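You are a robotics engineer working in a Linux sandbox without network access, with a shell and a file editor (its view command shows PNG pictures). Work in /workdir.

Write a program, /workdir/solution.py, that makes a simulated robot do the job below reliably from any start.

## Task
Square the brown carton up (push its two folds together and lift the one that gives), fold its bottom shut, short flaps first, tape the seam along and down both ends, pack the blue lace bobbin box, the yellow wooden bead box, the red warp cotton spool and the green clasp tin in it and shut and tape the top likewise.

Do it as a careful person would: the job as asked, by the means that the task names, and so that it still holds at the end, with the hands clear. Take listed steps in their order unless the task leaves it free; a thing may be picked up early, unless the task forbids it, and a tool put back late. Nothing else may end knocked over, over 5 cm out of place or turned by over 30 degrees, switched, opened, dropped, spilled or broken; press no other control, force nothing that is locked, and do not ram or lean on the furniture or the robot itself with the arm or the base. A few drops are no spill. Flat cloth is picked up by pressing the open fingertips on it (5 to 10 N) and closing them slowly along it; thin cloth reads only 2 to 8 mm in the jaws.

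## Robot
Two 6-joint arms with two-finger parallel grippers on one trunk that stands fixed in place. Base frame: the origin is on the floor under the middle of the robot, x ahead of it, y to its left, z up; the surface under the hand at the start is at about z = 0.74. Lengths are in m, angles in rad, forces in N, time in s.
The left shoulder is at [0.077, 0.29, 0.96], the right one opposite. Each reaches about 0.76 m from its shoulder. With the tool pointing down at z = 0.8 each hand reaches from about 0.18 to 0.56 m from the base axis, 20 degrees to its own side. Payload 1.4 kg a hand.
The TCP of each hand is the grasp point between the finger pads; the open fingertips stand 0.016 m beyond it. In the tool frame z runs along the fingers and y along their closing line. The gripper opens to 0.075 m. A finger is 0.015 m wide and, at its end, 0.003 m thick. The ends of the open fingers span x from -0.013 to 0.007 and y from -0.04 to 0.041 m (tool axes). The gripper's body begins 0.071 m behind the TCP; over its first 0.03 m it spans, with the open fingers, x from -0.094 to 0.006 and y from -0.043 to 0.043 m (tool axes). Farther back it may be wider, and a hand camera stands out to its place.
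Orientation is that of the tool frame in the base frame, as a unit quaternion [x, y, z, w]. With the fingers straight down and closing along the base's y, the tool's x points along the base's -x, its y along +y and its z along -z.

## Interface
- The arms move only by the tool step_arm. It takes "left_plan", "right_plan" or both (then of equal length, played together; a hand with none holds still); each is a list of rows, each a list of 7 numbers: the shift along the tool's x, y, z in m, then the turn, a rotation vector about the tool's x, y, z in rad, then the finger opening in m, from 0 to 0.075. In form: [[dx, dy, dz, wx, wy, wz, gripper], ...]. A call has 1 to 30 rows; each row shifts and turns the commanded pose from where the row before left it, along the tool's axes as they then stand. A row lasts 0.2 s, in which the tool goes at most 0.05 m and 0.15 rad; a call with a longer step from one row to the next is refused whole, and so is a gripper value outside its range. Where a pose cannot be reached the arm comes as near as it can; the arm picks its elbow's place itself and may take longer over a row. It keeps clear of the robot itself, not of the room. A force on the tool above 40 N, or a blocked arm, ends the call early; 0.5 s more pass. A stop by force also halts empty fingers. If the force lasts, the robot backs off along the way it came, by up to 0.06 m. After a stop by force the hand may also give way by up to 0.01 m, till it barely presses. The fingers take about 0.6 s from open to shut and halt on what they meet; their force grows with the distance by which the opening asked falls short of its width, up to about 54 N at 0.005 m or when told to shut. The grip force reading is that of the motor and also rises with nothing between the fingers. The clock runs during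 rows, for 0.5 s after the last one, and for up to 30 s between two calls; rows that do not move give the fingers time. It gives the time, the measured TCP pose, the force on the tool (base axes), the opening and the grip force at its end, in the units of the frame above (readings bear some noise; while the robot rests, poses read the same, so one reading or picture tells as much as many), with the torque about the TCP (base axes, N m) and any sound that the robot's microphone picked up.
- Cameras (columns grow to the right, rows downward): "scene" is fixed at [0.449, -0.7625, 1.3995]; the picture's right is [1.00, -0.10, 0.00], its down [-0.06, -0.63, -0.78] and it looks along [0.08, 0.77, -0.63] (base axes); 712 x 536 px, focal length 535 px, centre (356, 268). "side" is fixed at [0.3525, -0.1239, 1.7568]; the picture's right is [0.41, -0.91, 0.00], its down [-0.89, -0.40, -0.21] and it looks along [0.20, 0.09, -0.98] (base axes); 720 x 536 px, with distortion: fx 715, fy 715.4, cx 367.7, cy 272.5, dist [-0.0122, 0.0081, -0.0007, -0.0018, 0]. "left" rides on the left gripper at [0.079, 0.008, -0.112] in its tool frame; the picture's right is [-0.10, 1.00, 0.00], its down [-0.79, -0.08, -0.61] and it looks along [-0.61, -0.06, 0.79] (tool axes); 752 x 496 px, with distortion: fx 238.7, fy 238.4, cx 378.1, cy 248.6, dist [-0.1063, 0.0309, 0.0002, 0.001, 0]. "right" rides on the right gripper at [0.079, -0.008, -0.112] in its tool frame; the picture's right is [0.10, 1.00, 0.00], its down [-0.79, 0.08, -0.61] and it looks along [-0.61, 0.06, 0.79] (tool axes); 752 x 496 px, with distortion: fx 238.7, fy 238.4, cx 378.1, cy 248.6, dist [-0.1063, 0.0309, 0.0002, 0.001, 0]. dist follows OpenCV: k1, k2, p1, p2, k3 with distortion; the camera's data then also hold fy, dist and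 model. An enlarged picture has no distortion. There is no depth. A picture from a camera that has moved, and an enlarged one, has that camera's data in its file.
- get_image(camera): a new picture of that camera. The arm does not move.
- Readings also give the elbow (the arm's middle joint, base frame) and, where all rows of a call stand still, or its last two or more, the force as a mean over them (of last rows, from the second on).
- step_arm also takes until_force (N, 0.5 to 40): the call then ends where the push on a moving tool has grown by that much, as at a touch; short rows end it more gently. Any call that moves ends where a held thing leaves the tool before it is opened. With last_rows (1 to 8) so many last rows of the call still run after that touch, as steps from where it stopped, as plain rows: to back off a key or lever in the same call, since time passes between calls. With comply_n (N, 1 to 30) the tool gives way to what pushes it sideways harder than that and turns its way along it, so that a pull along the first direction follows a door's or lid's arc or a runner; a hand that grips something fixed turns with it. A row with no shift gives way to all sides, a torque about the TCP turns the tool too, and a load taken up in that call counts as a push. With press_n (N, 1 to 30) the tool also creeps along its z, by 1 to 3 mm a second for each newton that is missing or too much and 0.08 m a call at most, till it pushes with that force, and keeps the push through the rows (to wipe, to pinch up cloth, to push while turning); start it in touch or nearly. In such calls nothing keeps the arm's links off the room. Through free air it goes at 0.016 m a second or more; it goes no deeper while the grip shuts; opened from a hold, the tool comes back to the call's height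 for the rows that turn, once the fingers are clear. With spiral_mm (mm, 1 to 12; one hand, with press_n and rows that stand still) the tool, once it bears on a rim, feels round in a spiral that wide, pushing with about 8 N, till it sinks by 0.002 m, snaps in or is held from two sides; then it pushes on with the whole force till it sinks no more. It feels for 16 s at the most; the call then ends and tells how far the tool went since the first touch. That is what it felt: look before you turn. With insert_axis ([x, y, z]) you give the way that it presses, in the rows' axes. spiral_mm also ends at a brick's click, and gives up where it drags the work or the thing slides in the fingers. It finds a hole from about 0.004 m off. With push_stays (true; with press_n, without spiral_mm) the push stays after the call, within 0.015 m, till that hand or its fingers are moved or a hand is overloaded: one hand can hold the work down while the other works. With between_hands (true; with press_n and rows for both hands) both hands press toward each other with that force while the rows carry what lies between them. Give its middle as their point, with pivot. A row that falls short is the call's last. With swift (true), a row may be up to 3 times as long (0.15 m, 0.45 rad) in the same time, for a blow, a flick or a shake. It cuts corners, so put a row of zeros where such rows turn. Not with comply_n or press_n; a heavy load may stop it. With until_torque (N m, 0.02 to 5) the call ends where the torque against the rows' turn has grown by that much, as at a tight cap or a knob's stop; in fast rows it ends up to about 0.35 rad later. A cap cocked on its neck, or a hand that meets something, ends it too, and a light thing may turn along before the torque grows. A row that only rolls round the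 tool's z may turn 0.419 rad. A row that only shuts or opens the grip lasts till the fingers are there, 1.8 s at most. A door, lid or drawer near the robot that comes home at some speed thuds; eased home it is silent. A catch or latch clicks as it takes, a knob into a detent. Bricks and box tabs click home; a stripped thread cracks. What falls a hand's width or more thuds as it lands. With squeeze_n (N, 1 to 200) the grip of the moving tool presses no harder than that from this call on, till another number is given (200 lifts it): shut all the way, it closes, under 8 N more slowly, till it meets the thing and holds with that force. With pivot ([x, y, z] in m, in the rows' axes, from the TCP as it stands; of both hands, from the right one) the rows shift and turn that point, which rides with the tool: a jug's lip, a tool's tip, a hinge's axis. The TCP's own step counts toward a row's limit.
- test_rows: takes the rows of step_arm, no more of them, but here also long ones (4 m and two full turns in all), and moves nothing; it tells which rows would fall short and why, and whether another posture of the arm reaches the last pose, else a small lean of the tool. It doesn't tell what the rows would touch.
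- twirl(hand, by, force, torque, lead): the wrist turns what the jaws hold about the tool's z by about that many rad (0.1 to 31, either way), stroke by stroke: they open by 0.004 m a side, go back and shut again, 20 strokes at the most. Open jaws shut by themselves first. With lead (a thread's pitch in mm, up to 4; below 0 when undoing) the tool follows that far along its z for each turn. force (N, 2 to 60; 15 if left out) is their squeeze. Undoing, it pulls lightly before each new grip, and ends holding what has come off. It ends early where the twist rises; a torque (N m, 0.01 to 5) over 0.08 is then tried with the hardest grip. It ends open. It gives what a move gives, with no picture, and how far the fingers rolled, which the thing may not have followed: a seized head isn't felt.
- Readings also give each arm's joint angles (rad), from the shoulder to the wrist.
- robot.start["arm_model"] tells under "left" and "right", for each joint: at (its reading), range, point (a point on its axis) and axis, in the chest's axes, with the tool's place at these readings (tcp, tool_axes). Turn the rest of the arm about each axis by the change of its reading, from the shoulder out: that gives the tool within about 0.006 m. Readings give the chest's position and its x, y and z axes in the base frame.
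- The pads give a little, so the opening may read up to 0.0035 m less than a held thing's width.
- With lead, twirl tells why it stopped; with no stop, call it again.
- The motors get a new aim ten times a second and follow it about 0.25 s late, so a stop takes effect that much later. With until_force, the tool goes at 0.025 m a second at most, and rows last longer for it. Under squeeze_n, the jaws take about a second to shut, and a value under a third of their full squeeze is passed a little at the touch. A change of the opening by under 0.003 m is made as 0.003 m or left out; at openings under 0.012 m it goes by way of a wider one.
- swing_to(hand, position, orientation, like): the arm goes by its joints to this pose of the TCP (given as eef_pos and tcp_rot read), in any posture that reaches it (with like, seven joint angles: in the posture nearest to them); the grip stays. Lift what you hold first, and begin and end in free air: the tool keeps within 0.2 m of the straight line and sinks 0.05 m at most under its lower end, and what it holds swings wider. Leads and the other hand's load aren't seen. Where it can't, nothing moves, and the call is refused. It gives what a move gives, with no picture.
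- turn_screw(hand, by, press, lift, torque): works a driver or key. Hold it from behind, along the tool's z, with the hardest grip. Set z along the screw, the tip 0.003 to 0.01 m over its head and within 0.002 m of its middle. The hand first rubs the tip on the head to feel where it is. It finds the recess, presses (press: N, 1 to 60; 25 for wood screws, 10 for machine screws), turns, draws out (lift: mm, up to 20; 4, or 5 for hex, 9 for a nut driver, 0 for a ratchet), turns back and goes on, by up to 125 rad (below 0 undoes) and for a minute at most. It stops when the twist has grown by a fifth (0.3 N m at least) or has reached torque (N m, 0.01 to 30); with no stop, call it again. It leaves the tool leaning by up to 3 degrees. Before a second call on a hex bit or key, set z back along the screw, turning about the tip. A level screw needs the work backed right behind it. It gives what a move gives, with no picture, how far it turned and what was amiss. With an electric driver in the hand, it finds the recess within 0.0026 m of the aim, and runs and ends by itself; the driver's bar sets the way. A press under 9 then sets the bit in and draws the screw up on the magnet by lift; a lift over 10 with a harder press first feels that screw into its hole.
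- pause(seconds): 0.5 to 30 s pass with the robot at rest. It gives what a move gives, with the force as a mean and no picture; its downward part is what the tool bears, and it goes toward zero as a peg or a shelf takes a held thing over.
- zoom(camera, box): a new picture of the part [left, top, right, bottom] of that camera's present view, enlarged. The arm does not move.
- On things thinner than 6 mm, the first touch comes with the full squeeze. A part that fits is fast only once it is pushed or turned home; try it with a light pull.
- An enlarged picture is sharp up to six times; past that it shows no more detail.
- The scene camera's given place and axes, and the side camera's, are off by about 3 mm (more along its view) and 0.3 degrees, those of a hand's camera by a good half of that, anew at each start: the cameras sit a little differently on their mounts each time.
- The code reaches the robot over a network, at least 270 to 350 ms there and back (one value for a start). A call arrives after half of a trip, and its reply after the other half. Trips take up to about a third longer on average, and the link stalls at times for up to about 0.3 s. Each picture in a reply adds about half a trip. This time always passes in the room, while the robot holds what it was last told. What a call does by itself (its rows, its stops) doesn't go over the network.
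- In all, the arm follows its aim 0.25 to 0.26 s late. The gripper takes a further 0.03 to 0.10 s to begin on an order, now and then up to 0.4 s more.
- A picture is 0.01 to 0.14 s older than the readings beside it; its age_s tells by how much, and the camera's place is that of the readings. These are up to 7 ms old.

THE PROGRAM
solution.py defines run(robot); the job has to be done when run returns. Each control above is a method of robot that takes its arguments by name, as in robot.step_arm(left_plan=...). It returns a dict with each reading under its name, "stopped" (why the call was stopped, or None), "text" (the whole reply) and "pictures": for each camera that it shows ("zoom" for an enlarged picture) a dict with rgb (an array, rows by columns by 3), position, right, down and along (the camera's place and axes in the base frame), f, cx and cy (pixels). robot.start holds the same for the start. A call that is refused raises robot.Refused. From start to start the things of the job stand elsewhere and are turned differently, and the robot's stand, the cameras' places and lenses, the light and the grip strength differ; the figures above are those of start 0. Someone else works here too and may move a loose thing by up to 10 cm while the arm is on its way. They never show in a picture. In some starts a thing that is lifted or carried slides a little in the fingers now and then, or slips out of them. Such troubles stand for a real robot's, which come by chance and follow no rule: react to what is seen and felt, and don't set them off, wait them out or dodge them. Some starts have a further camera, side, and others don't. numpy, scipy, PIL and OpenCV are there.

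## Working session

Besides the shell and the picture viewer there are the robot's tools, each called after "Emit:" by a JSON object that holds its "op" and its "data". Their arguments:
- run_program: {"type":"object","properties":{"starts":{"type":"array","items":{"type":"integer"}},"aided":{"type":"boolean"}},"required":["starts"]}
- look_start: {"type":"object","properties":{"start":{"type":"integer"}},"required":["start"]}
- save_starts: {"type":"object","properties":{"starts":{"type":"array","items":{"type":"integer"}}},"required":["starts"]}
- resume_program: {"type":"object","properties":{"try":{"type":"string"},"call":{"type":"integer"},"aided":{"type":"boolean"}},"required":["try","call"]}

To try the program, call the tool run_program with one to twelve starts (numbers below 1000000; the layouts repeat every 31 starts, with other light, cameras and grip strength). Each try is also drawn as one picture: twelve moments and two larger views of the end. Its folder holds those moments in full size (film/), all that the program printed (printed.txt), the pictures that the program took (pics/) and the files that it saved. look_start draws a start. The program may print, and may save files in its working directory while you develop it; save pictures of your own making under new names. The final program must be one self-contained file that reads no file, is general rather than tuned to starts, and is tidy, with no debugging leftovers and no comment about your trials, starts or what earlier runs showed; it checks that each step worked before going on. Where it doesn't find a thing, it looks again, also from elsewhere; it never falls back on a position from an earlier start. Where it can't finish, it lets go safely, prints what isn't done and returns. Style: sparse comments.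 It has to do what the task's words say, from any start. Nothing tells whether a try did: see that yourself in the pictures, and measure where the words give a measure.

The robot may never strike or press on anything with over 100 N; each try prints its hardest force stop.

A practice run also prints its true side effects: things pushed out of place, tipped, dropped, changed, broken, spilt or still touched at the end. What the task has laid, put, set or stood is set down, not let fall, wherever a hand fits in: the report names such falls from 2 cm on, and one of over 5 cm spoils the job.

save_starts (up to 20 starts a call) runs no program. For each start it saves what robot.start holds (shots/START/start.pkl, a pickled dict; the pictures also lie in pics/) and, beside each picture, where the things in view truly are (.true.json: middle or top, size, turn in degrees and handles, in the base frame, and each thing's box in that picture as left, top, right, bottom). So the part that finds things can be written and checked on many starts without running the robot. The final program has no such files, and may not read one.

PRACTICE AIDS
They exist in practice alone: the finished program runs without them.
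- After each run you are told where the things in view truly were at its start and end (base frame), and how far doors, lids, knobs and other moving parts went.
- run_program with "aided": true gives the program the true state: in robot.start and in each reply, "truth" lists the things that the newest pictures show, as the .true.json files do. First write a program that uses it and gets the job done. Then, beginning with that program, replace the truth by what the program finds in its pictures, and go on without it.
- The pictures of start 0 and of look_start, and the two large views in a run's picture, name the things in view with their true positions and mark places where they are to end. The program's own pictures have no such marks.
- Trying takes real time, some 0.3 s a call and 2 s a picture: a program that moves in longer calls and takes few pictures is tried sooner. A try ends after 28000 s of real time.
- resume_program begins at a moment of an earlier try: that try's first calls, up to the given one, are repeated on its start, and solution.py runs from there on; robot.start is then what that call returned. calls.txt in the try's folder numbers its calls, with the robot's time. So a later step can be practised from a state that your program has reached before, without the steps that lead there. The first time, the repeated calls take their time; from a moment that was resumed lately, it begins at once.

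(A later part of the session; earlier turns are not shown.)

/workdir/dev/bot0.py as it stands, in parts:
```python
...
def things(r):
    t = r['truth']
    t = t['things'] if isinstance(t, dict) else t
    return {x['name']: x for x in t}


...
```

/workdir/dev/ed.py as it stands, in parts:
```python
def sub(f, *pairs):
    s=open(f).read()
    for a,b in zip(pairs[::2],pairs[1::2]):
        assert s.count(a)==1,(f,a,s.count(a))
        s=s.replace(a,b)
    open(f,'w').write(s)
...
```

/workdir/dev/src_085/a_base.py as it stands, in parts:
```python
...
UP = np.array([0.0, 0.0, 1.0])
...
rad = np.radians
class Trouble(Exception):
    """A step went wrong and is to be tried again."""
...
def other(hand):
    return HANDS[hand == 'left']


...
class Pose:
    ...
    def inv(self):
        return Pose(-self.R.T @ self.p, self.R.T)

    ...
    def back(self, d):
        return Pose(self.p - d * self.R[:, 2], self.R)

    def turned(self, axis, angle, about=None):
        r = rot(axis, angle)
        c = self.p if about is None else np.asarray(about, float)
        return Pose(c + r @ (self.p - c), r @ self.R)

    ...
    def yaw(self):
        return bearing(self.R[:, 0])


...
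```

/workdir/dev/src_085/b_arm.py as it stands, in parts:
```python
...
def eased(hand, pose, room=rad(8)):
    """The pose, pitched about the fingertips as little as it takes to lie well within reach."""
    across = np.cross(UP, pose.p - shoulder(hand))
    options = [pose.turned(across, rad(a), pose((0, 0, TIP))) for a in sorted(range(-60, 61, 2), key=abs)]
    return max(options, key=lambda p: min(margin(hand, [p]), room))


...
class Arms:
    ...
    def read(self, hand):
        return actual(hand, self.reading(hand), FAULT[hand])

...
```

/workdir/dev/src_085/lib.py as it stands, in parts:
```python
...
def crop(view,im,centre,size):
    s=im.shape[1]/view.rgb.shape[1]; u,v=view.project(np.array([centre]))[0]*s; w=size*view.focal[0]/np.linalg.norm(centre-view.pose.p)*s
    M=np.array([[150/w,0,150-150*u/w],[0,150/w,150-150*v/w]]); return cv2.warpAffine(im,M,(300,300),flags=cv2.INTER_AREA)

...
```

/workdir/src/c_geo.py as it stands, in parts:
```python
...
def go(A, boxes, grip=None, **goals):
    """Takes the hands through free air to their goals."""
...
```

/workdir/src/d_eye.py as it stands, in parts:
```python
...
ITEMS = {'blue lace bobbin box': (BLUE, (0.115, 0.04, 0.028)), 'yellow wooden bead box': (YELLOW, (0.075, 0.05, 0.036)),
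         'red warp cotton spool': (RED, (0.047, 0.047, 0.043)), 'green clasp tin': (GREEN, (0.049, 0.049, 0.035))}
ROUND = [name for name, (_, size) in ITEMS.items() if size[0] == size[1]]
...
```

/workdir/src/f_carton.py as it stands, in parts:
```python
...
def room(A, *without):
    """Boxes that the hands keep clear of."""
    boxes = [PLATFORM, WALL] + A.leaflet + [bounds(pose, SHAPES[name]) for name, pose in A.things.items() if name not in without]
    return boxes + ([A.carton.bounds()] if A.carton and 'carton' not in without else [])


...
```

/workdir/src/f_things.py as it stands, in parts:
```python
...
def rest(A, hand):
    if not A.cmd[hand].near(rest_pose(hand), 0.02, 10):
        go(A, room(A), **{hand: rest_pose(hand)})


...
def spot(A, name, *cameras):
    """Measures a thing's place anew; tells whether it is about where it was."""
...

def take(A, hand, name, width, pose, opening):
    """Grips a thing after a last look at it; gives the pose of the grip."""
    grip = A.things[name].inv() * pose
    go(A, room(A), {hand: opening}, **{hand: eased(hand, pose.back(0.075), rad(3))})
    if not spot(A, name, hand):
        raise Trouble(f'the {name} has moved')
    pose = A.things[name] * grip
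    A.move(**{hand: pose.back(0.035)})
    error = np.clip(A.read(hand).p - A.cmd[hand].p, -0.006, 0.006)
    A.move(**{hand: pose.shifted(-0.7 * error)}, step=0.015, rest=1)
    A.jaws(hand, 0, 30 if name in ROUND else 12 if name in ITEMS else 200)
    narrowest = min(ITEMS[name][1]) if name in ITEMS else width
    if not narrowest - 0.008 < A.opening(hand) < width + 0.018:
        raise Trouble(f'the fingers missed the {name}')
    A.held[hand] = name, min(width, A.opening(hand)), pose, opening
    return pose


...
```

```bash
cd /workdir; python3 - <<'E'
import glob,os
for s in [124,126,143]:
    fs=sorted(glob.glob(f'runs/087_start{s}/pics/*.png'),key=lambda f:int(os.path.basename(f).split('_')[0]))
    print(s,[os.path.basename(f)[:-4] for f in fs[-22:]])
E
```

```text
124 ['582_right', '583_scene', '584_side', '586_left', '587_right', '588_scene', '589_side', '591_right', '595_right', '597_right', '599_left', '600_right', '601_scene', '602_side', '606_right', '629_left', '630_right', '631_scene', '632_side', '634_right', '636_right', '646_right']
126 ['642_right', '643_scene', '644_side', '650_left', '651_right', '652_scene', '653_side', '655_right', '659_right', '661_right', '663_left', '664_right', '665_scene', '666_side', '670_right', '692_left', '693_right', '694_scene', '695_side', '697_right', '699_right', '709_right']
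143 ['635_right', '636_scene', '637_side', '640_left', '641_right', '642_scene', '643_side', '645_right', '649_right', '651_right', '653_left', '654_right', '655_scene', '656_side', '661_right', '684_left', '685_right', '686_scene', '687_side', '689_right', '691_right', '701_right']
```

```bash
cd /workdir; python3 - <<'E'
import glob,os
from PIL import Image, ImageDraw
S=[124,125,126,128,129,130,137,143,144,146,151]
def sheet(S,out):
    W=Image.new('RGB',(4*440,len(S)*290))
    for r,s in enumerate(S):
        fs=sorted(glob.glob(f'runs/087_start{s}/pics/*.png'),key=lambda f:int(os.path.basename(f).split('_')[0]))
        k=max(i for i,f in enumerate(fs) if f.endswith('_left.png'))
        near=[f for f in fs[k+2:] if f.endswith('_right.png')][0]
        scene=[f for f in fs[k:] if f.endswith('_scene.png')][0]
        # packed picture: last 'left' group before the top is shut
        for c,f in enumerate([fs[k],fs[k+1],near,scene]):
            im=Image.open(f).convert('RGB')
            if 'scene' in f: im=im.crop((100,150,612,490))
            else: im=im.crop((150,0,602,298))
            im=im.resize((440,290)); ImageDraw.Draw(im).text((4,4),f'{s} '+os.path.basename(f),fill='yellow')
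            W.paste(im,(c*440,r*290))
    W.save(out)
sheet(S[:6],'/tmp/t1.png'); sheet(S[6:],'/tmp/t2.png')
E
cat src/g_square.py | sed -n 1,30p; cat src/i_gun.py
```

```text
# ---------------------------------------------------------------- squaring

def squaring_place(A):
    """Before the right shoulder, and clear of the leaflet."""
    places = [on_table((0.45 - d, -0.17 + 0.8 * d, rad(3))) for d in np.linspace(0, 0.04, 5)]
    return max(places, key=lambda place: min([0.025] + [clear_of_box(outline_points('carton', place), *box) for box in A.leaflet]))


def see_flat(A):
    step_back(A, whereabouts(A, 'carton').p)
    spot(A, 'carton', *HANDS, *A.fixed)


def reach_flat(A, grip, **poses):
    go(A, room(A), grip, **poses)
    before = A.things['carton']
    if not spot(A, 'carton', *HANDS, *A.fixed):
        raise Trouble('the flat carton has moved')
    A.things['carton'] = before


def drag(A, goal):
    """Slides the flat carton under two fingertips."""
    start = A.things['carton']
    across = heading(np.pi / 2 + start.yaw - start.toward(goal, 0.5).yaw)
    spots = {h: start.inv()(start.p - SIDE[h] * 0.095 * across + 0.009 * UP) for h in HANDS}

    def pose(h, place, lift=0.0, over=0.0):


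# ---------------------------------------------------------------- the tape gun

def handle_grip(gun, back, tilt, side):
    """From above, whichever side the gun lies on."""
    along, (x, y, z) = heading(gun.yaw), (gun * GUN_MIDDLE)((-back, 0.033, 0))
    return Pose((x, y, max(z - 0.007, TABLE + 0.022)), frame(mix(-UP, along, rad(tilt)), side * along))


HANDLE = 0.024
GUN_READY = on_table((0.43, -0.53, rad(58)))
GUN_TOPPLING, GUN_TURNING = on_table((0.47, -0.46, rad(-15))), on_table((0.455, -0.48, rad(150))) * ON_HUB
WORK_GRIP = (GUN_READY * GUN_MIDDLE).inv() * handle_grip(GUN_READY, 0.19, 25, 1)
GUN_BALLS = np.array([(-0.105, 0.058, 0, 0.059), (0, 0, 0, 0.03), (-0.04, 0.02, 0, 0.035), (-0.27, 0.033, 0, 0.022)])


def on_edge(gun):
    return abs(gun.R[2, 2]) < 0.5


def shift_gun(A, goal):
    """Carries the gun just over the table, and turns it as far as the wrist allows."""
    def way(grip):
        return [start.toward(end, k / 4) * start.inv() * grip for k in range(5)]

    def ease(grip):
        return min(margin('right', [p.shifted(up * UP) for p in way(grip) for up in (0, 0.03)]), rad(8))

    start = A.things['gun']
    tilts = (range(20, 50, 5), range(5, 30, 5)) if on_edge(start) else (range(-10, 50, 5), range(-25, 30, 5))
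    grips = [handle_grip(start, 0.24 if on_edge(start) else 0.22, tilt, side) for side, some in zip((-1, 1), tilts) for tilt in sorted(some, key=abs)]
    for share in 1, 0.75, 0.5, 0.25:
        end = goal if share == 1 else free_place(A, 'gun', Pose(goal.p, start.toward(goal, share).R), 0.02)
        grip = max(grips, key=ease)
        log('   shift', share, numbers(start), numbers(end), grips.index(grip), round(np.degrees(ease(grip))))
        if ease(grip) > 0:
            break
    else:
        roll = start(SHAPES['gun'][0][0][0])
        return draw(A, 'gun', [vec(*roll.mean(axis=0)[:2], roll[:, 2].max() + 0.002)] * 2, vec(0.38, -0.44, TABLE), 18)
    grip = take(A, 'right', 'gun', HANDLE, grip, 0.05)
    start = A.things['gun']
    A.home = A.home or start
    A.move(right=[p.shifted(0.028 * UP) for p in way(grip)], step=0.02)
    set_down(A, 'right', way(grip)[-1])
    A.things['gun'] = end
    spot(A, 'gun', 'right')


def bring_gun(A, goal):
    for _ in range(6):
        if A.things['gun'].R[2] @ goal.R[2] < 0.95:
            break
        shift_gun(A, goal)
        if A.things['gun'].near(goal, 0.025, 12):
            return
    raise Trouble('the tape gun does not come to its place')


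def topple_gun(A):
    """Tips the gun from its edge to the right, till it lies down by itself."""
    grip = take(A, 'right', 'gun', HANDLE, handle_grip(A.things['gun'], 0.24, 20, -1), 0.05)
    along = heading(A.things['gun'].yaw)
    edge = vec(*grip.p[:2], TABLE) - 0.028 * np.cross(UP, along)
    way = [grip.turned(along, a, edge).shifted(0.005 * UP) for a in rad([0, 20, 40, 50, 60])]
    while len(way) > 3 and margin('right', way[-1:]) < rad(10):
        way.pop()
    A.move(right=way, turn=0.07, rest=1, loose=True)
    release(A, 'right', way[-1])
    seek(A, 'gun')


def flip_gun(A):
    """Lifts the handle's end till the gun hangs loosely between the pads, and lays it down the other way."""
    def at(ahead, up, lean):
        gun = A.things['gun']
        return handle_grip(gun, arm, -lean, 1).shifted(ahead * heading(gun.yaw) + up * UP)

    arm = 0.245
    take(A, 'right', 'gun', HANDLE, at(0, 0, 20), 0.05)
    A.jaws('right', 0, 10)
    A.move(right=[at(arm * (1 - np.cos(a)), arm * np.sin(a), 24) for a in rad([15, 30, 45, 60])] + [at(0.15, 0.255, 24)], step=0.012, rest=5, loose=True)
    A.jaws('right', 0)
    A.move(right=[at(0.18, 0.24, 70), at(0.18, 0.185, 70)], step=0.012, turn=0.07, loose=True)
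    A.jaws('right', 0, 10)
    A.move(right=[at(0.212, 0.13, 50), at(0.237, 0.07, 35), at(arm, 0.008, 22)], step=0.012, rest=1, loose=True)
    release(A, 'right', at(arm, 0.008, 22))
    seek(A, 'gun')


def right_gun(A):
    """Puts the gun on its back plate again after a fall."""
    gun = whereabouts(A, 'gun')
    if on_edge(gun):
        bring_gun(A, free_place(A, 'gun', GUN_TOPPLING * on_table((*gun(0.029 * UP)[:2], gun.yaw)).inv() * gun, 0.04))
        topple_gun(A)
    if A.things['gun'].R[2, 2] < -0.5:
        bring_gun(A, free_place(A, 'gun', GUN_TURNING, 0.03))
        flip_gun(A)
    if A.things['gun'].R[2, 2] < 0.5:
        raise Trouble('the tape gun does not lie on its back plate')


def ready_gun(A, taken=()):
    """Moves the gun if it lies in the way, or so that the hand cannot take it for taping."""
    right_gun(A)
    gun = A.things['gun']
    grip, points = gun * GUN_MIDDLE * WORK_GRIP, outline_points('gun', gun)
    in_way = any(clear_of_box(points, *box) < 0.01 for box in taken)
    if in_way or margin('right', [grip, grip.back(0.075)]) < rad(12):
        place = free_place(A, 'gun', GUN_READY, 0.02, taken)
        if in_way or not gun.near(place, 0.02, 6):
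            bring_gun(A, place)


def hub_in_view(A):
    """The outline of the held gun's red hub in the hand camera's picture."""
    view, = A.look('right')
    red = Paint(2, 13, 0.33).covers(cv2.blur(view.rgb, (5, 5)) / view.grey).astype(np.uint8)
    inside = view.project((A.read('right') * WORK_GRIP.inv())([(-0.118, 0.058, 0.026)]))[0]
    blobs = [cv2.convexHull(c) for c in cv2.findContours(red, cv2.RETR_EXTERNAL, cv2.CHAIN_APPROX_SIMPLE)[0]]
    if not blobs:
        raise Trouble('the tape gun is not seen in the hand')
    return max(blobs, key=lambda blob: cv2.pointPolygonTest(blob, tuple(inside), True)).astype(np.float32)


def check_seat(A, seat):
    hub = hub_in_view(A)
    shared = cv2.intersectConvexConvex(hub, seat)[0] / max(cv2.contourArea(hub), cv2.contourArea(seat), 1)
    log('   seat', round(shared, 3), cv2.contourArea(hub))
    if shared < 0.93:
        raise Trouble('the tape gun has slid in the fingers')


def take_gun(A):
    ready_gun(A)
    pose = take(A, 'right', 'gun', HANDLE, A.things['gun'] * GUN_MIDDLE * WORK_GRIP, 0.05)
    A.home = A.home or A.things['gun']
    seat = hub_in_view(A)
    A.load['right'] = placed(WORK_GRIP.inv(), GUN_BALLS)
    A.move(right=pose.shifted(0.15 * UP))
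    check_seat(A, seat)
    return seat


def lay_gun(A):
    pose = A.held['right'][2]
    go(A, room(A, 'gun'), right=pose.shifted(0.12 * UP))
    A.move(right=pose.shifted(0.04 * UP))
    set_down(A, 'right', pose)
```

View /tmp/t1.png

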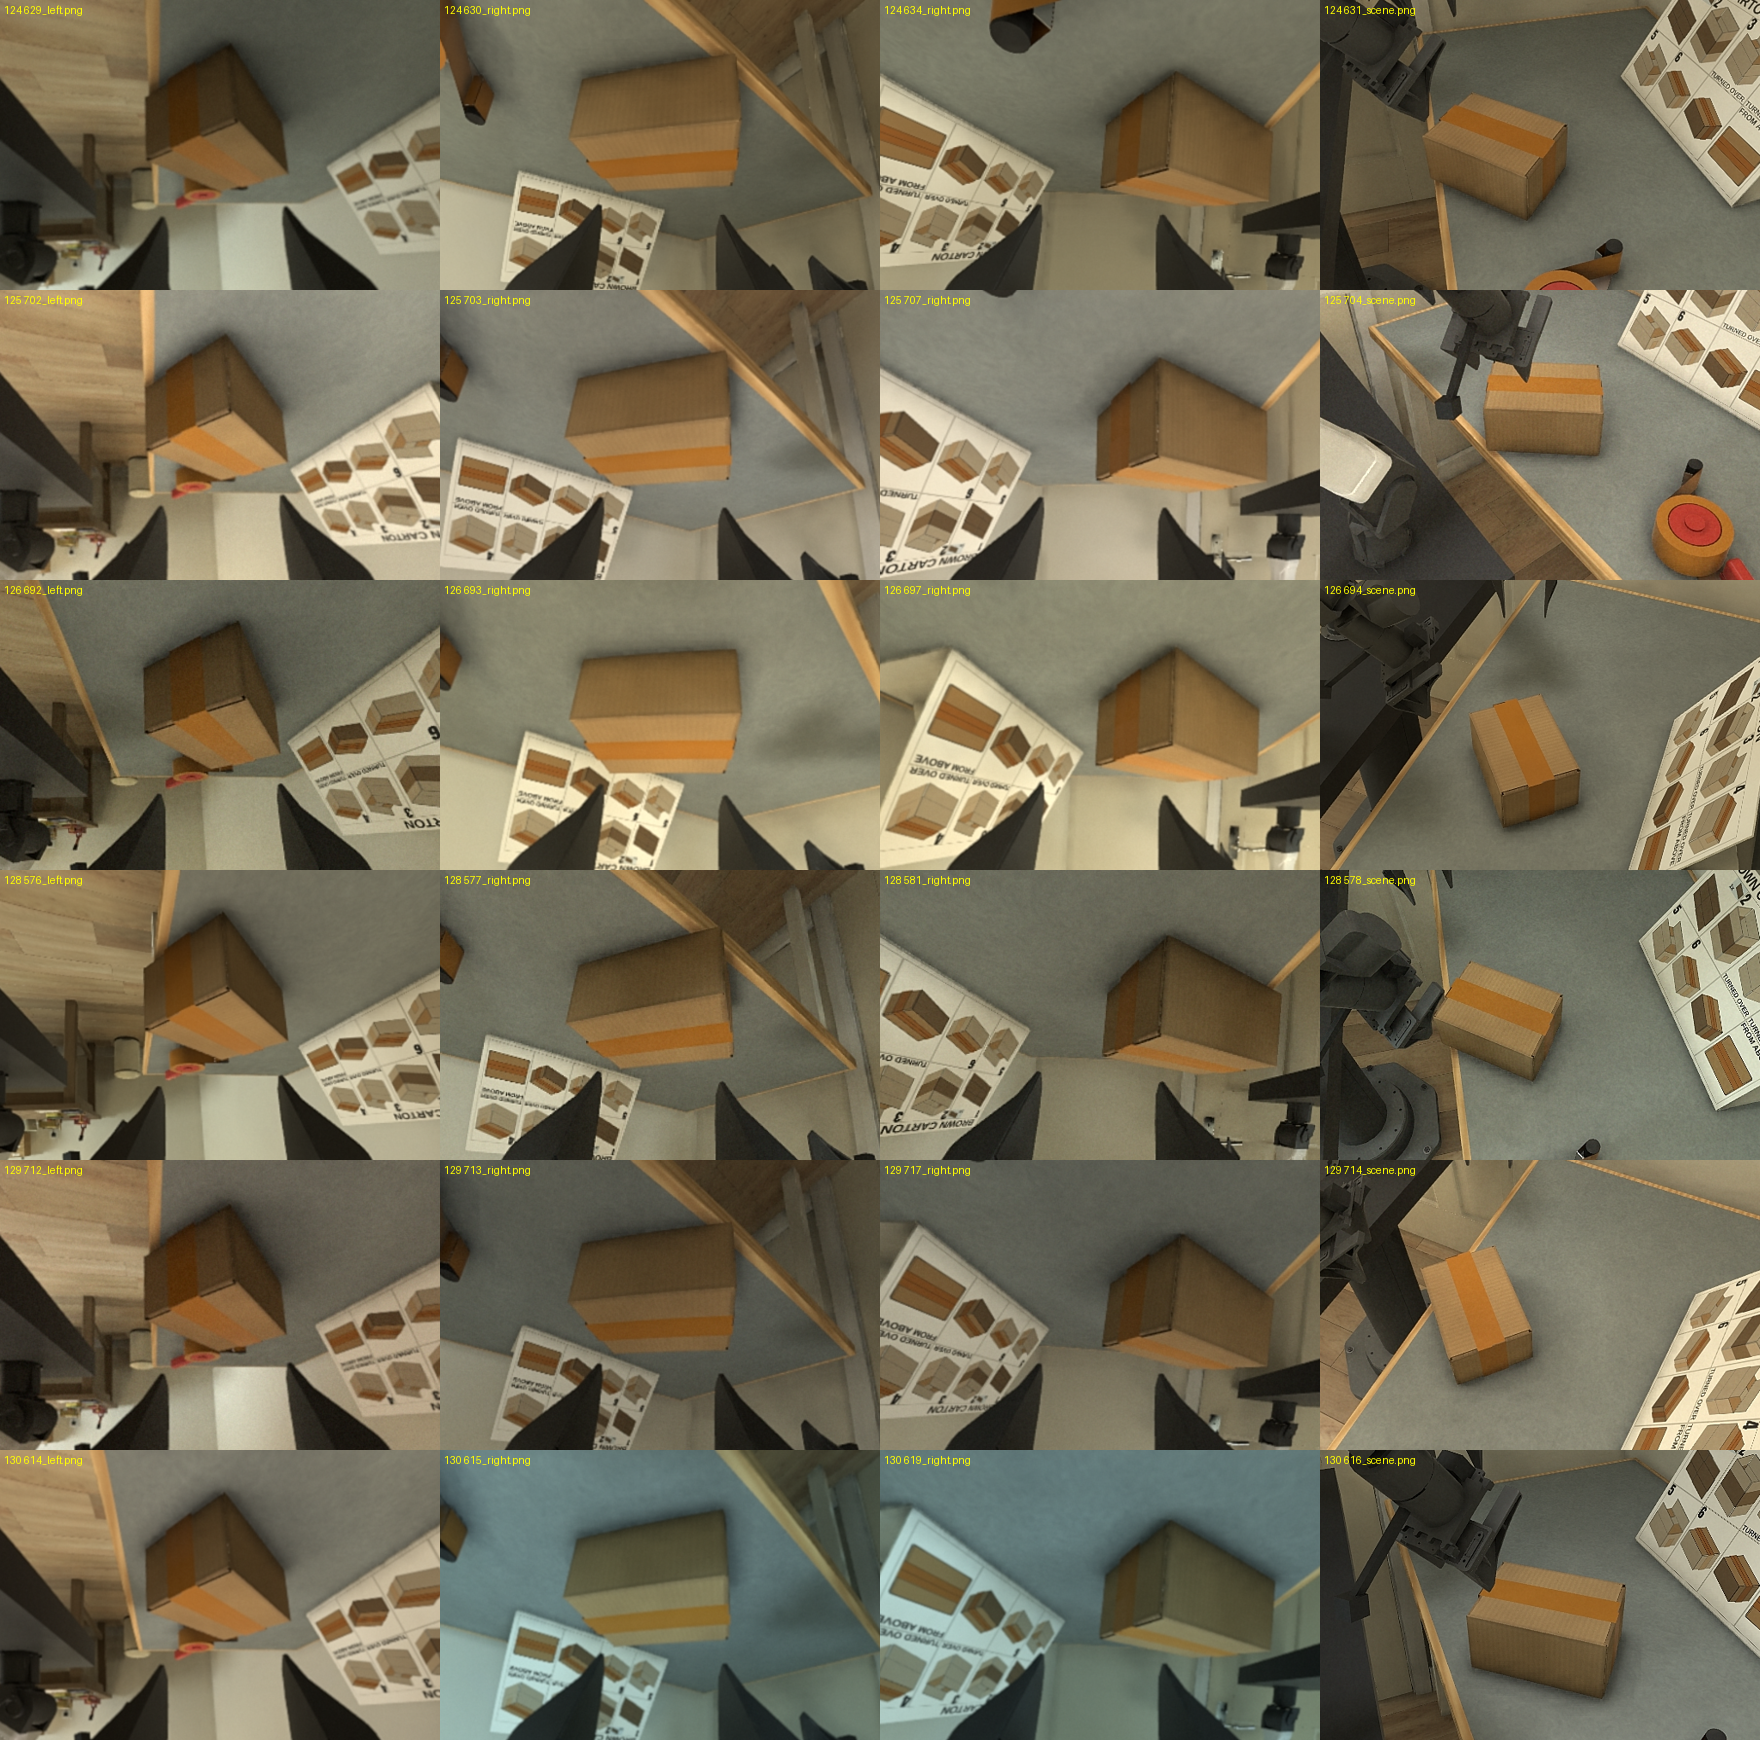

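View /tmp/t2.png

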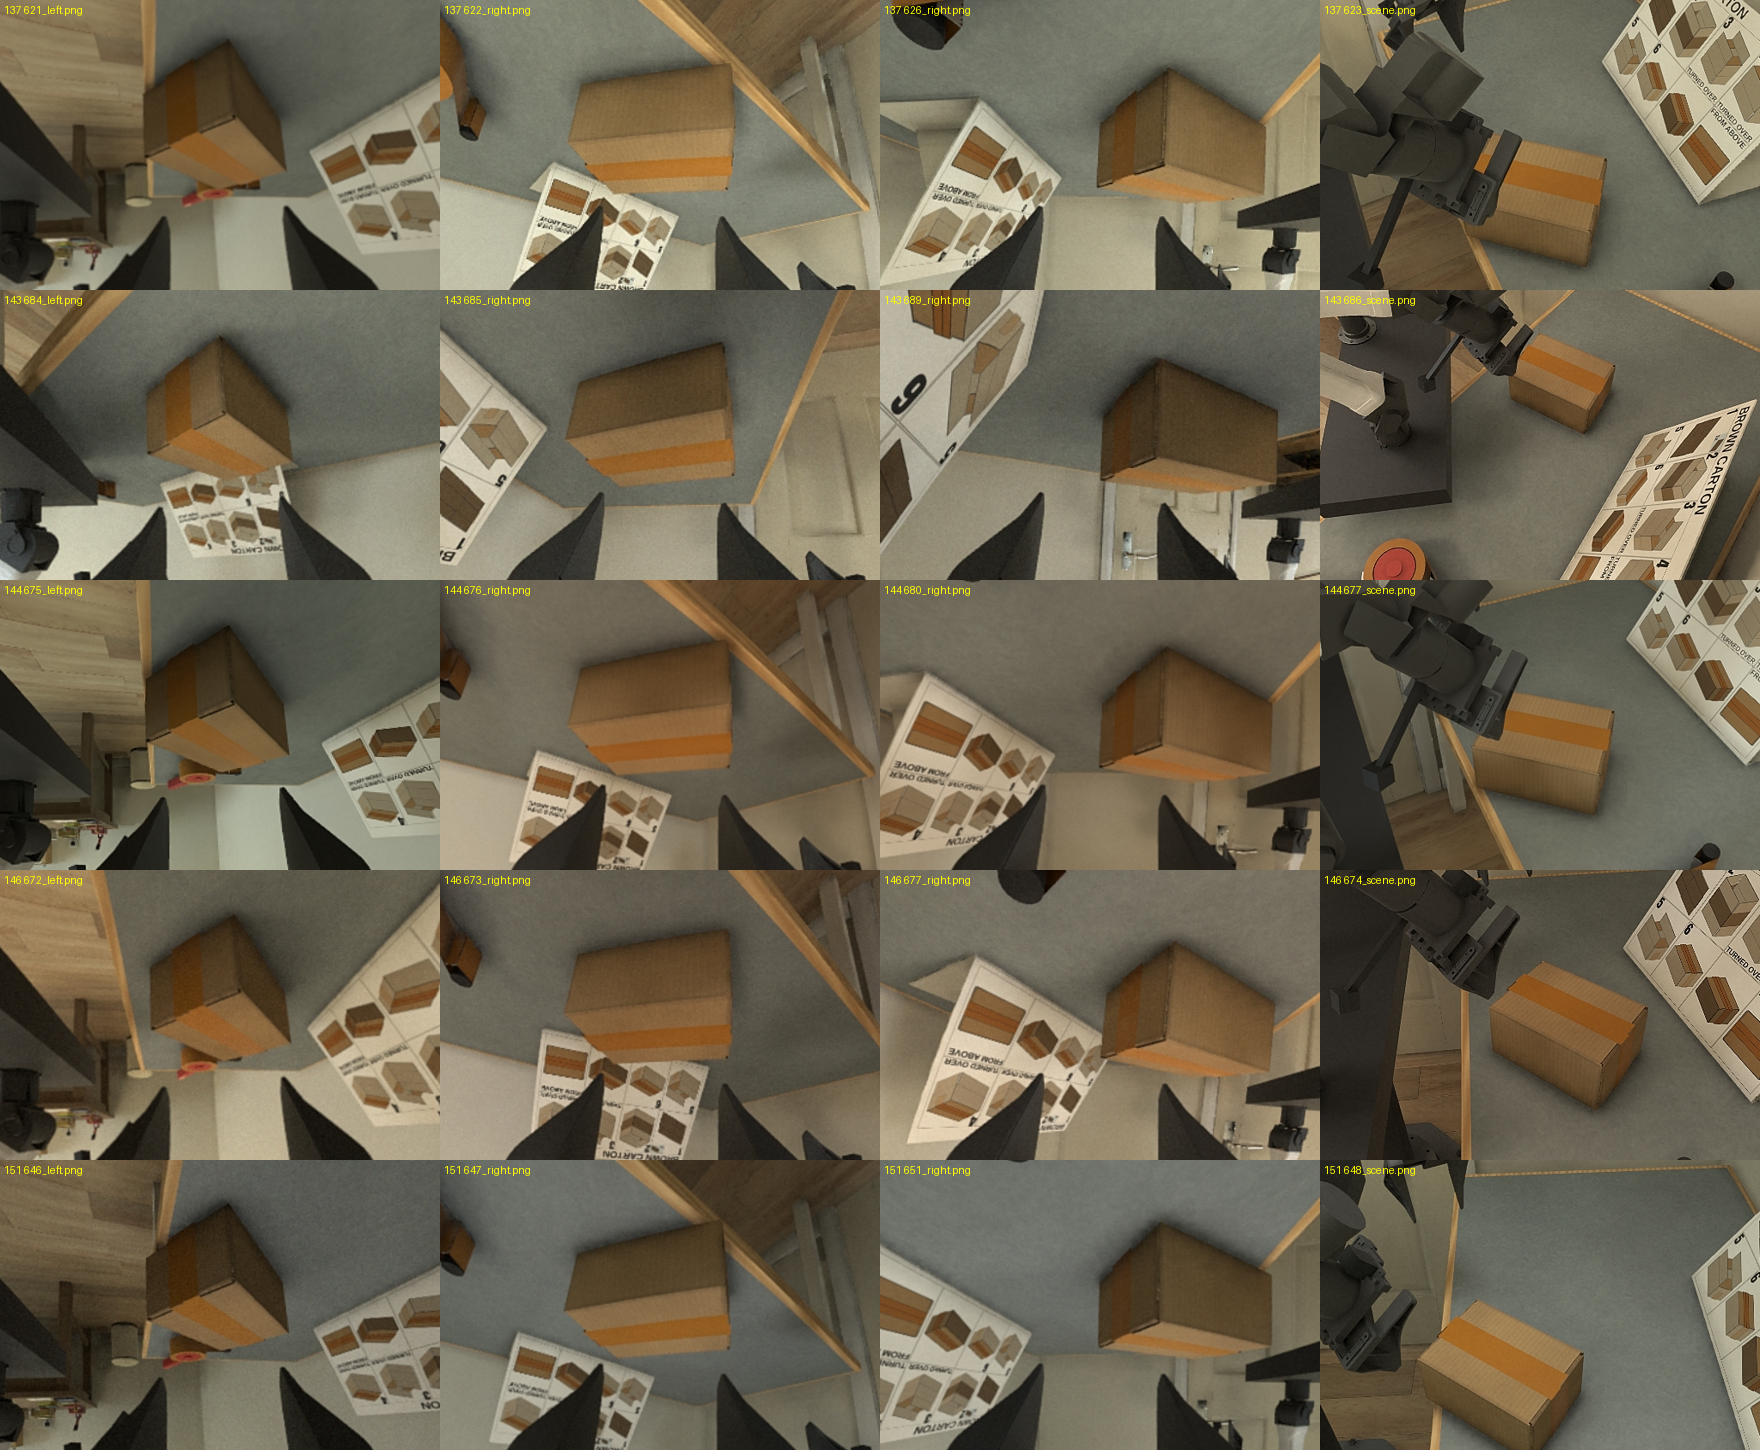

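```bash
cd /workdir; cp -r src dev/src_087; cd src; python3 - <<'E'
exec(open('/workdir/dev/ed.py').read())
sub('f_things.py', '''    grip = A.things[name].inv() * pose
    go(A, room(A), {hand: opening}, **{hand: eased(hand, pose.back(0.075), rad(3))})
    if not spot(A, name, hand):
        raise Trouble(f'the {name} has moved')
    pose = A.things[name] * grip
''', '''    before, above = A.things[name], eased(hand, pose.back(0.075), rad(3))
    go(A, room(A), {hand: opening}, **{hand: above})
    if not spot(A, name, hand):
        # A flap may hide it from this hand's camera, though it is still there.
        A.things[name] = facing(name, A.things[name], before.yaw)
        if not A.things[name].near(before, 0.01, 9):
            raise Trouble(f'the {name} has moved')
        rest(A, other(hand))
        go(A, room(A), {hand: opening}, **{hand: above})
    pose = A.things[name] * before.inv() * pose
''', '''def take(A, hand, name, width, pose, opening):''', '''def facing(name, pose, yaw):
    """Of the poses in which a thing looks the same, the one nearest to that yaw."""
    turn = yaw - pose.yaw
    return pose.turned(UP, turn if name in ROUND else np.pi * round(turn / np.pi) * (name in ITEMS))


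def take(A, hand, name, width, pose, opening):''')
E
sed -n 36,72p f_things.py; grep -n -A32 "^def go(" *.py | cut -c1-200; grep -n -A14 "^def cheapest" *.py | cut -c1-200
```

```text
def spot(A, name, *cameras):
    """Measures a thing's place anew; tells whether it is about where it was."""
    before = A.things[name]
    pose, fit = locate(A.look(*cameras), SHAPES[name], before, (0.012, 1e-3 if name in ROUND else 0.15))
    log('   spot', name, numbers(before), numbers(pose), round(fit.support, 2), int(fit.hits.sum()), true_of(A, name))
    if fit.support > 0.4:
        A.things[name] = pose
    else:
        seek(A, name)
    return fit.support > 0.4 and pose.near(before, 0.014, 12)


def facing(name, pose, yaw):
    """Of the poses in which a thing looks the same, the one nearest to that yaw."""
    turn = yaw - pose.yaw
    return pose.turned(UP, turn if name in ROUND else np.pi * round(turn / np.pi) * (name in ITEMS))


def take(A, hand, name, width, pose, opening):
    """Grips a thing after a last look at it; gives the pose of the grip."""
    before, above = A.things[name], eased(hand, pose.back(0.075), rad(3))
    go(A, room(A), {hand: opening}, **{hand: above})
    if not spot(A, name, hand):
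        # A flap may hide it from this hand's camera, though it is still there.
        A.things[name] = facing(name, A.things[name], before.yaw)
        if not A.things[name].near(before, 0.01, 9):
            raise Trouble(f'the {name} has moved')
        rest(A, other(hand))
        go(A, room(A), {hand: opening}, **{hand: above})
    pose = A.things[name] * before.inv() * pose
    A.move(**{hand: pose.back(0.035)})
    error = np.clip(A.read(hand).p - A.cmd[hand].p, -0.006, 0.006)
    A.move(**{hand: pose.shifted(-0.7 * error)}, step=0.015, rest=1)
    A.jaws(hand, 0, 30 if name in ROUND else 12 if name in ITEMS else 200)
    narrowest = min(ITEMS[name][1]) if name in ITEMS else width
    if not narrowest - 0.008 < A.opening(hand) < width + 0.018:
c_geo.py:87:def go(A, boxes, grip=None, **goals):
c_geo.py-88-    """Takes the hands through free air to their goals."""
c_geo.py-89-    ways = {}
c_geo.py-90-    for h, goal in goals.items():
c_geo.py-91-        o = other(h)
c_geo.py-92-        there, bound = [arm_balls(o, p, A.grip[o], A.load[o]) for p in (A.cmd[o], goals.get(o, A.cmd[o]))]
c_geo.py-93-        opening = (grip or {}).get(h, A.grip[h])
c_geo.py-94-        ways[h], room = route(h, A.cmd[h], goal, boxes, np.vstack([there, bound]), max(A.grip[h], opening), A.load[h])
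c_geo.py-95-        if room < -0.015 and len(goals) > 1:
c_geo.py-96-            for h in sorted(goals, key=lambda h: SIDE[h] * (goals[h].p[1] - A.cmd[h].p[1])):
c_geo.py-97-                go(A, boxes, grip and {h: grip.get(h, A.grip[h])}, **{h: goals[h]})
c_geo.py-98-            return
c_geo.py-99-        mine = arm_balls(h, goal, opening)
c_geo.py-100-        if room < -0.012 or clear_of_room(mine, boxes) < 0.004 or clear_of_balls(mine, bound) < 0.03:
c_geo.py-101-            log('   !!route', h, len(ways[h]), round(room, 3), np.round([clear_of_room(mine, boxes), clear_of_balls(mine, bound)], 3))
c_geo.py-102-        if room < -0.04 or clear_of_balls(mine, bound) < 0.005 or clear_of_box(mine, *WALL) < -0.02:
c_geo.py-103-            raise Trouble(f'the {h} arm has no free way')
c_geo.py-104-    if ways:
c_geo.py-105-        A.travel(**ways, grip=grip)
c_geo.py-106-    for h in A.astray & set(goals):
c_geo.py-107-        A.reset(h)
c_geo.py-108-        A.travel(**{h: goals[h]})
a_base.py:67:def cheapest(cost, *bounds):
a_base.py-68-    found = differential_evolution(lambda x: cost(*x), bounds, popsize=9, maxiter=30, tol=0.02, seed=0, polish=False)
a_base.py-69-    return found.x, found.fun
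a_base.py-70-
a_base.py-71-
a_base.py-72-class Pose:
a_base.py-73-    def __init__(self, p, R):
a_base.py-74-        self.p = np.array(p, float)
a_base.py-75-        self.R = np.array(R, float)
a_base.py-76-
a_base.py-77-    def __mul__(self, o):
a_base.py-78-        return Pose(self.p + self.R @ o.p, self.R @ o.R)
a_base.py-79-
a_base.py-80-    def __call__(self, x):
a_base.py-81-        return np.asarray(x, float) @ self.R.T + self.p
```

```bash
cd /workdir; python3 - <<'E'
import glob,os,numpy as np,cv2
from PIL import Image, ImageDraw
S=[124,125,126,128,129,130,137,143,144,146,151]
W=Image.new('RGB',(6*300,4*260))
for i,s in enumerate(S):
    fs=sorted(glob.glob(f'runs/087_start{s}/pics/*_right.png'),key=lambda f:int(os.path.basename(f).split('_')[0]))
    best=None; bot=None
    for k,f in enumerate(fs):
        im=np.array(Image.open(f).convert('RGB')).astype(float)[:300,200:560]
        r,g,b=im[...,0],im[...,1],im[...,2]
        blue=((b>1.35*r)&(b>1.1*g)&(b>30)).sum(); green=((g>1.5*r)&(g>1.15*b)&(g>25)).sum()
        brown=((r>1.2*g)&(r<1.7*g)&(g>1.2*b)).sum()
        if k>len(fs)*0.55 and blue>60 and green>60 and brown>20000: best=f if best is None or min(blue,green)>0.6*bs else best; bs=min(blue,green) if best==f else bs
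    # bottom check: first right picture that follows a four-camera group within 3..7 numbers after the first taping
    allf=sorted(glob.glob(f'runs/087_start{s}/pics/*.png'),key=lambda f:int(os.path.basename(f).split('_')[0]))
    for f in fs[:int(len(fs)*0.6)]:
        im=np.array(Image.open(f).convert('RGB')).astype(float)[60:230,260:470]
        r,g,b=im[...,0],im[...,1],im[...,2]
        n=int(os.path.basename(f).split('_')[0])
        if os.path.exists(f'runs/087_start{s}/pics/{n-1:03d}_left.png') and n>150:
            nxt=[x for x in allf if int(os.path.basename(x).split('_')[0])>n+2][:2]
            if nxt[0].endswith('right.png') and nxt[1].endswith('left.png') and int(os.path.basename(nxt[0]).split('_')[0])-n<7 and n>200 and bot is None:
                prev=[x for x in allf if int(os.path.basename(x).split('_')[0])<n-1][-1]
                if n-int(os.path.basename(prev).split('_')[0])>18: bot=f'runs/087_start{s}/pics/{n-1:03d}_left.png'
    for c,f in enumerate([bot,best]):
        if f:
            im=Image.open(f).convert('RGB').crop((200,0,560,312)).resize((300,260)); ImageDraw.Draw(im).text((4,4),f'{s} '+os.path.basename(f),fill='yellow')
            W.paste(im,(((i%3)*2+c)*300,(i//3)*260))
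W.save('/tmp/t1.png')
E
```

```text
(no output)
```

View /tmp/t1.png

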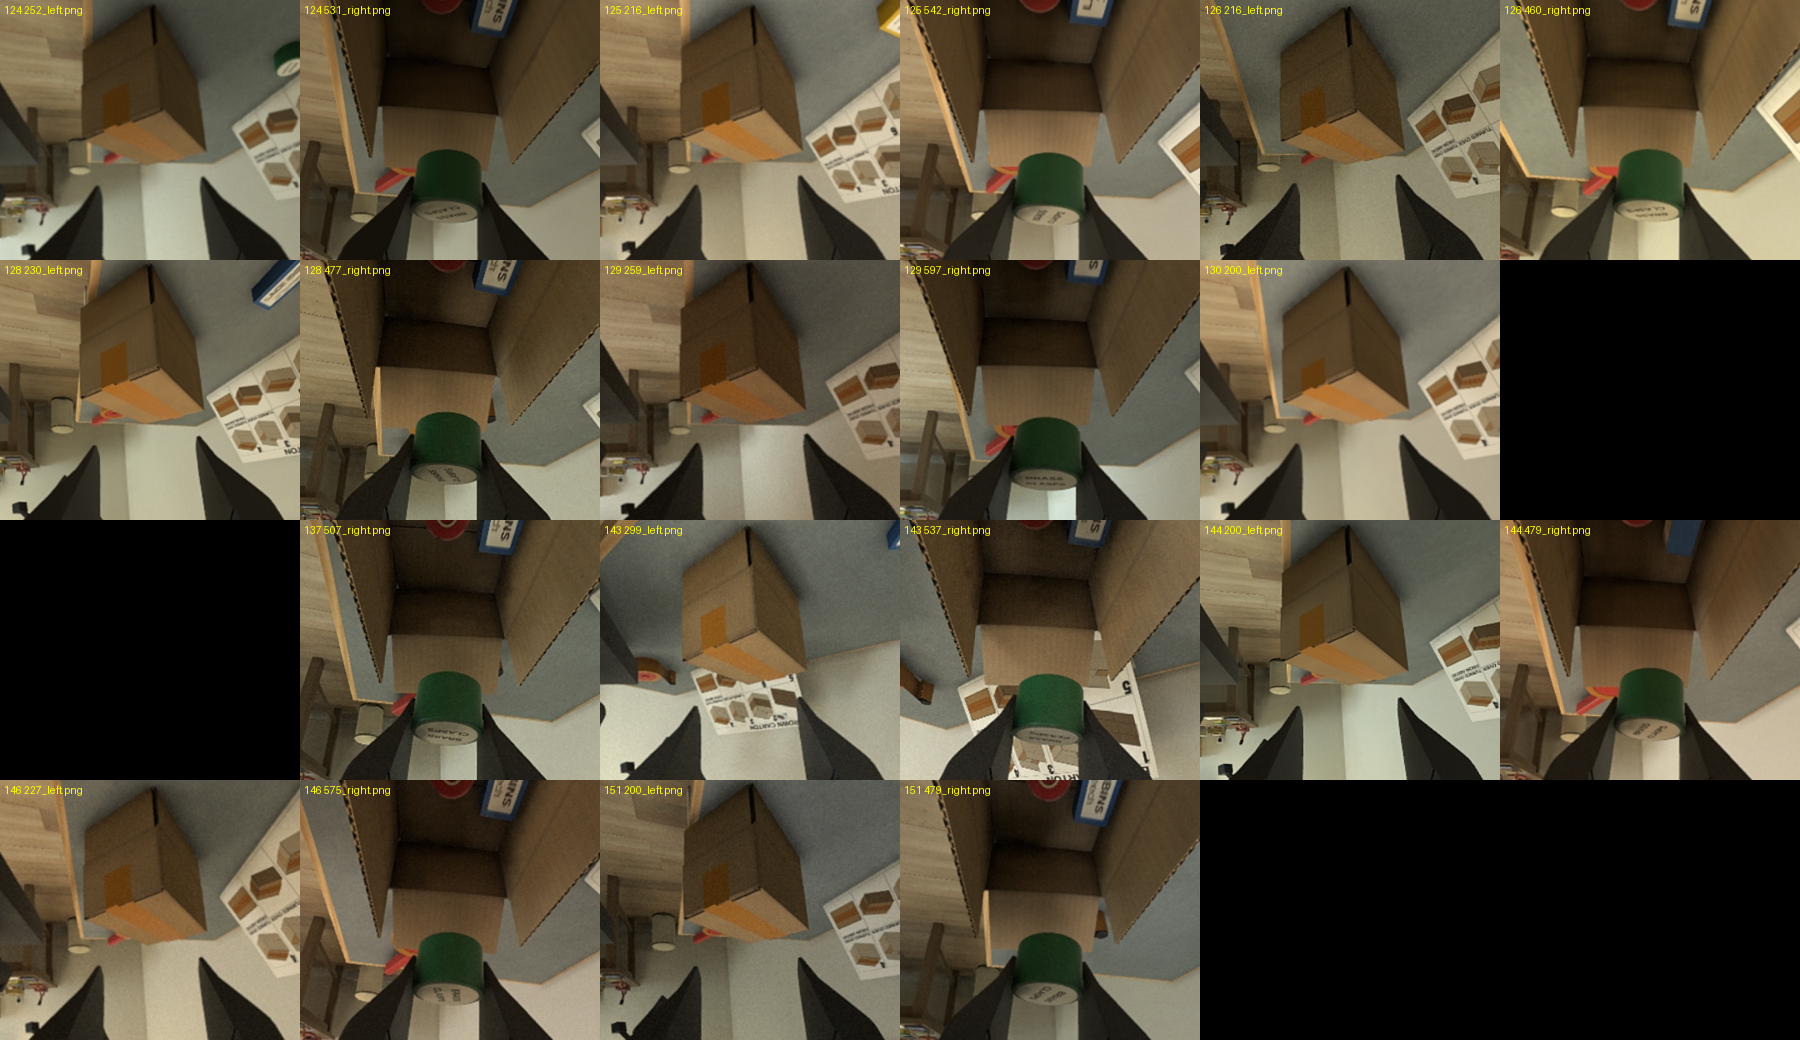

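```bash
cd /workdir; python3 - <<'E'
import glob,os,numpy as np
from PIL import Image, ImageDraw
num=lambda f:int(os.path.basename(f).split('_')[0])
N={124:531,125:542,126:460,128:477,129:597,137:507,143:537,144:479,146:575,151:479}
def files(s): return sorted(glob.glob(f'runs/087_start{s}/pics/*.png'),key=num)
print([os.path.basename(f)[:-4] for f in files(130) if 400<num(f)<560 and ('right' in f)])
print([os.path.basename(f)[:-4] for f in files(137) if 130<num(f)<230 and ('left' in f)])
W=Image.new('RGB',(6*300,2*260))
for i,(s,n) in enumerate(N.items()):
    g=[f for f in files(s) if num(f)>n+5][:4]
    f=[x for x in g if 'side' in x] or [x for x in g if 'right' in x]
    f=[x for x in g if 'right' in x][0]
    im=Image.open(f).convert('RGB').crop((200,0,560,312)).resize((300,260)); ImageDraw.Draw(im).text((4,4),f'{s} '+os.path.basename(f),fill='yellow')
    W.paste(im,((i%6)*300,(i//6)*260))
W.save('/tmp/t1.png')
# single-camera last looks during packing
for s in 144,146,129:
    fs=files(s); ns={num(f) for f in fs}
    single=[f for f in fs if num(f)>280 and num(f)-1 not in ns and num(f)+1 not in ns and num(f)<max(ns)-130]
    print(s,[os.path.basename(f)[:-4] for f in single])
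    W=Image.new('RGB',(8*225,((len(single)+7)//8)*200))
    for i,f in enumerate(single):
        im=Image.open(f).convert('RGB').crop((200,0,560,320)).resize((225,200)); ImageDraw.Draw(im).text((4,4),f'{s} '+os.path.basename(f),fill='yellow')
        W.paste(im,((i%8)*225,(i//8)*200))
    W.save(f'/tmp/s{s}.png')
ims=[Image.open(f'/tmp/s{s}.png') for s in (144,146,129)]+[Image.open('/tmp/t1.png')]
W=Image.new('RGB',(1800,sum(i.size[1] for i in ims))); y=0
for i in ims: W.paste(i,(0,y)); y+=i.size[1]
W.save('/tmp/t2.png')
E
```

```text
['420_right', '427_right', '438_right', '443_right', '463_right', '470_right', '489_right', '494_right', '501_right', '512_right', '517_right', '522_right', '535_right', '540_right', '554_right', '559_right']
['134_left', '147_left', '152_left', '166_left', '199_left', '206_left', '211_left', '220_left', '225_left']
144 ['286_left', '304_left', '323_left', '335_left', '338_right', '370_left', '382_left', '385_right', '413_left', '426_left', '429_right', '457_left', '468_left', '472_right', '541_right', '545_right', '547_right']
146 ['353_left', '365_left', '368_right', '399_left', '417_left', '436_left', '447_left', '451_right', '479_left', '490_left', '494_right', '525_right', '553_left']
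129 ['344_left', '356_left', '359_right', '391_left', '403_left', '406_right', '438_right', '468_right', '496_left', '507_left', '510_right', '539_left', '556_left', '575_left', '586_left', '589_right']
```

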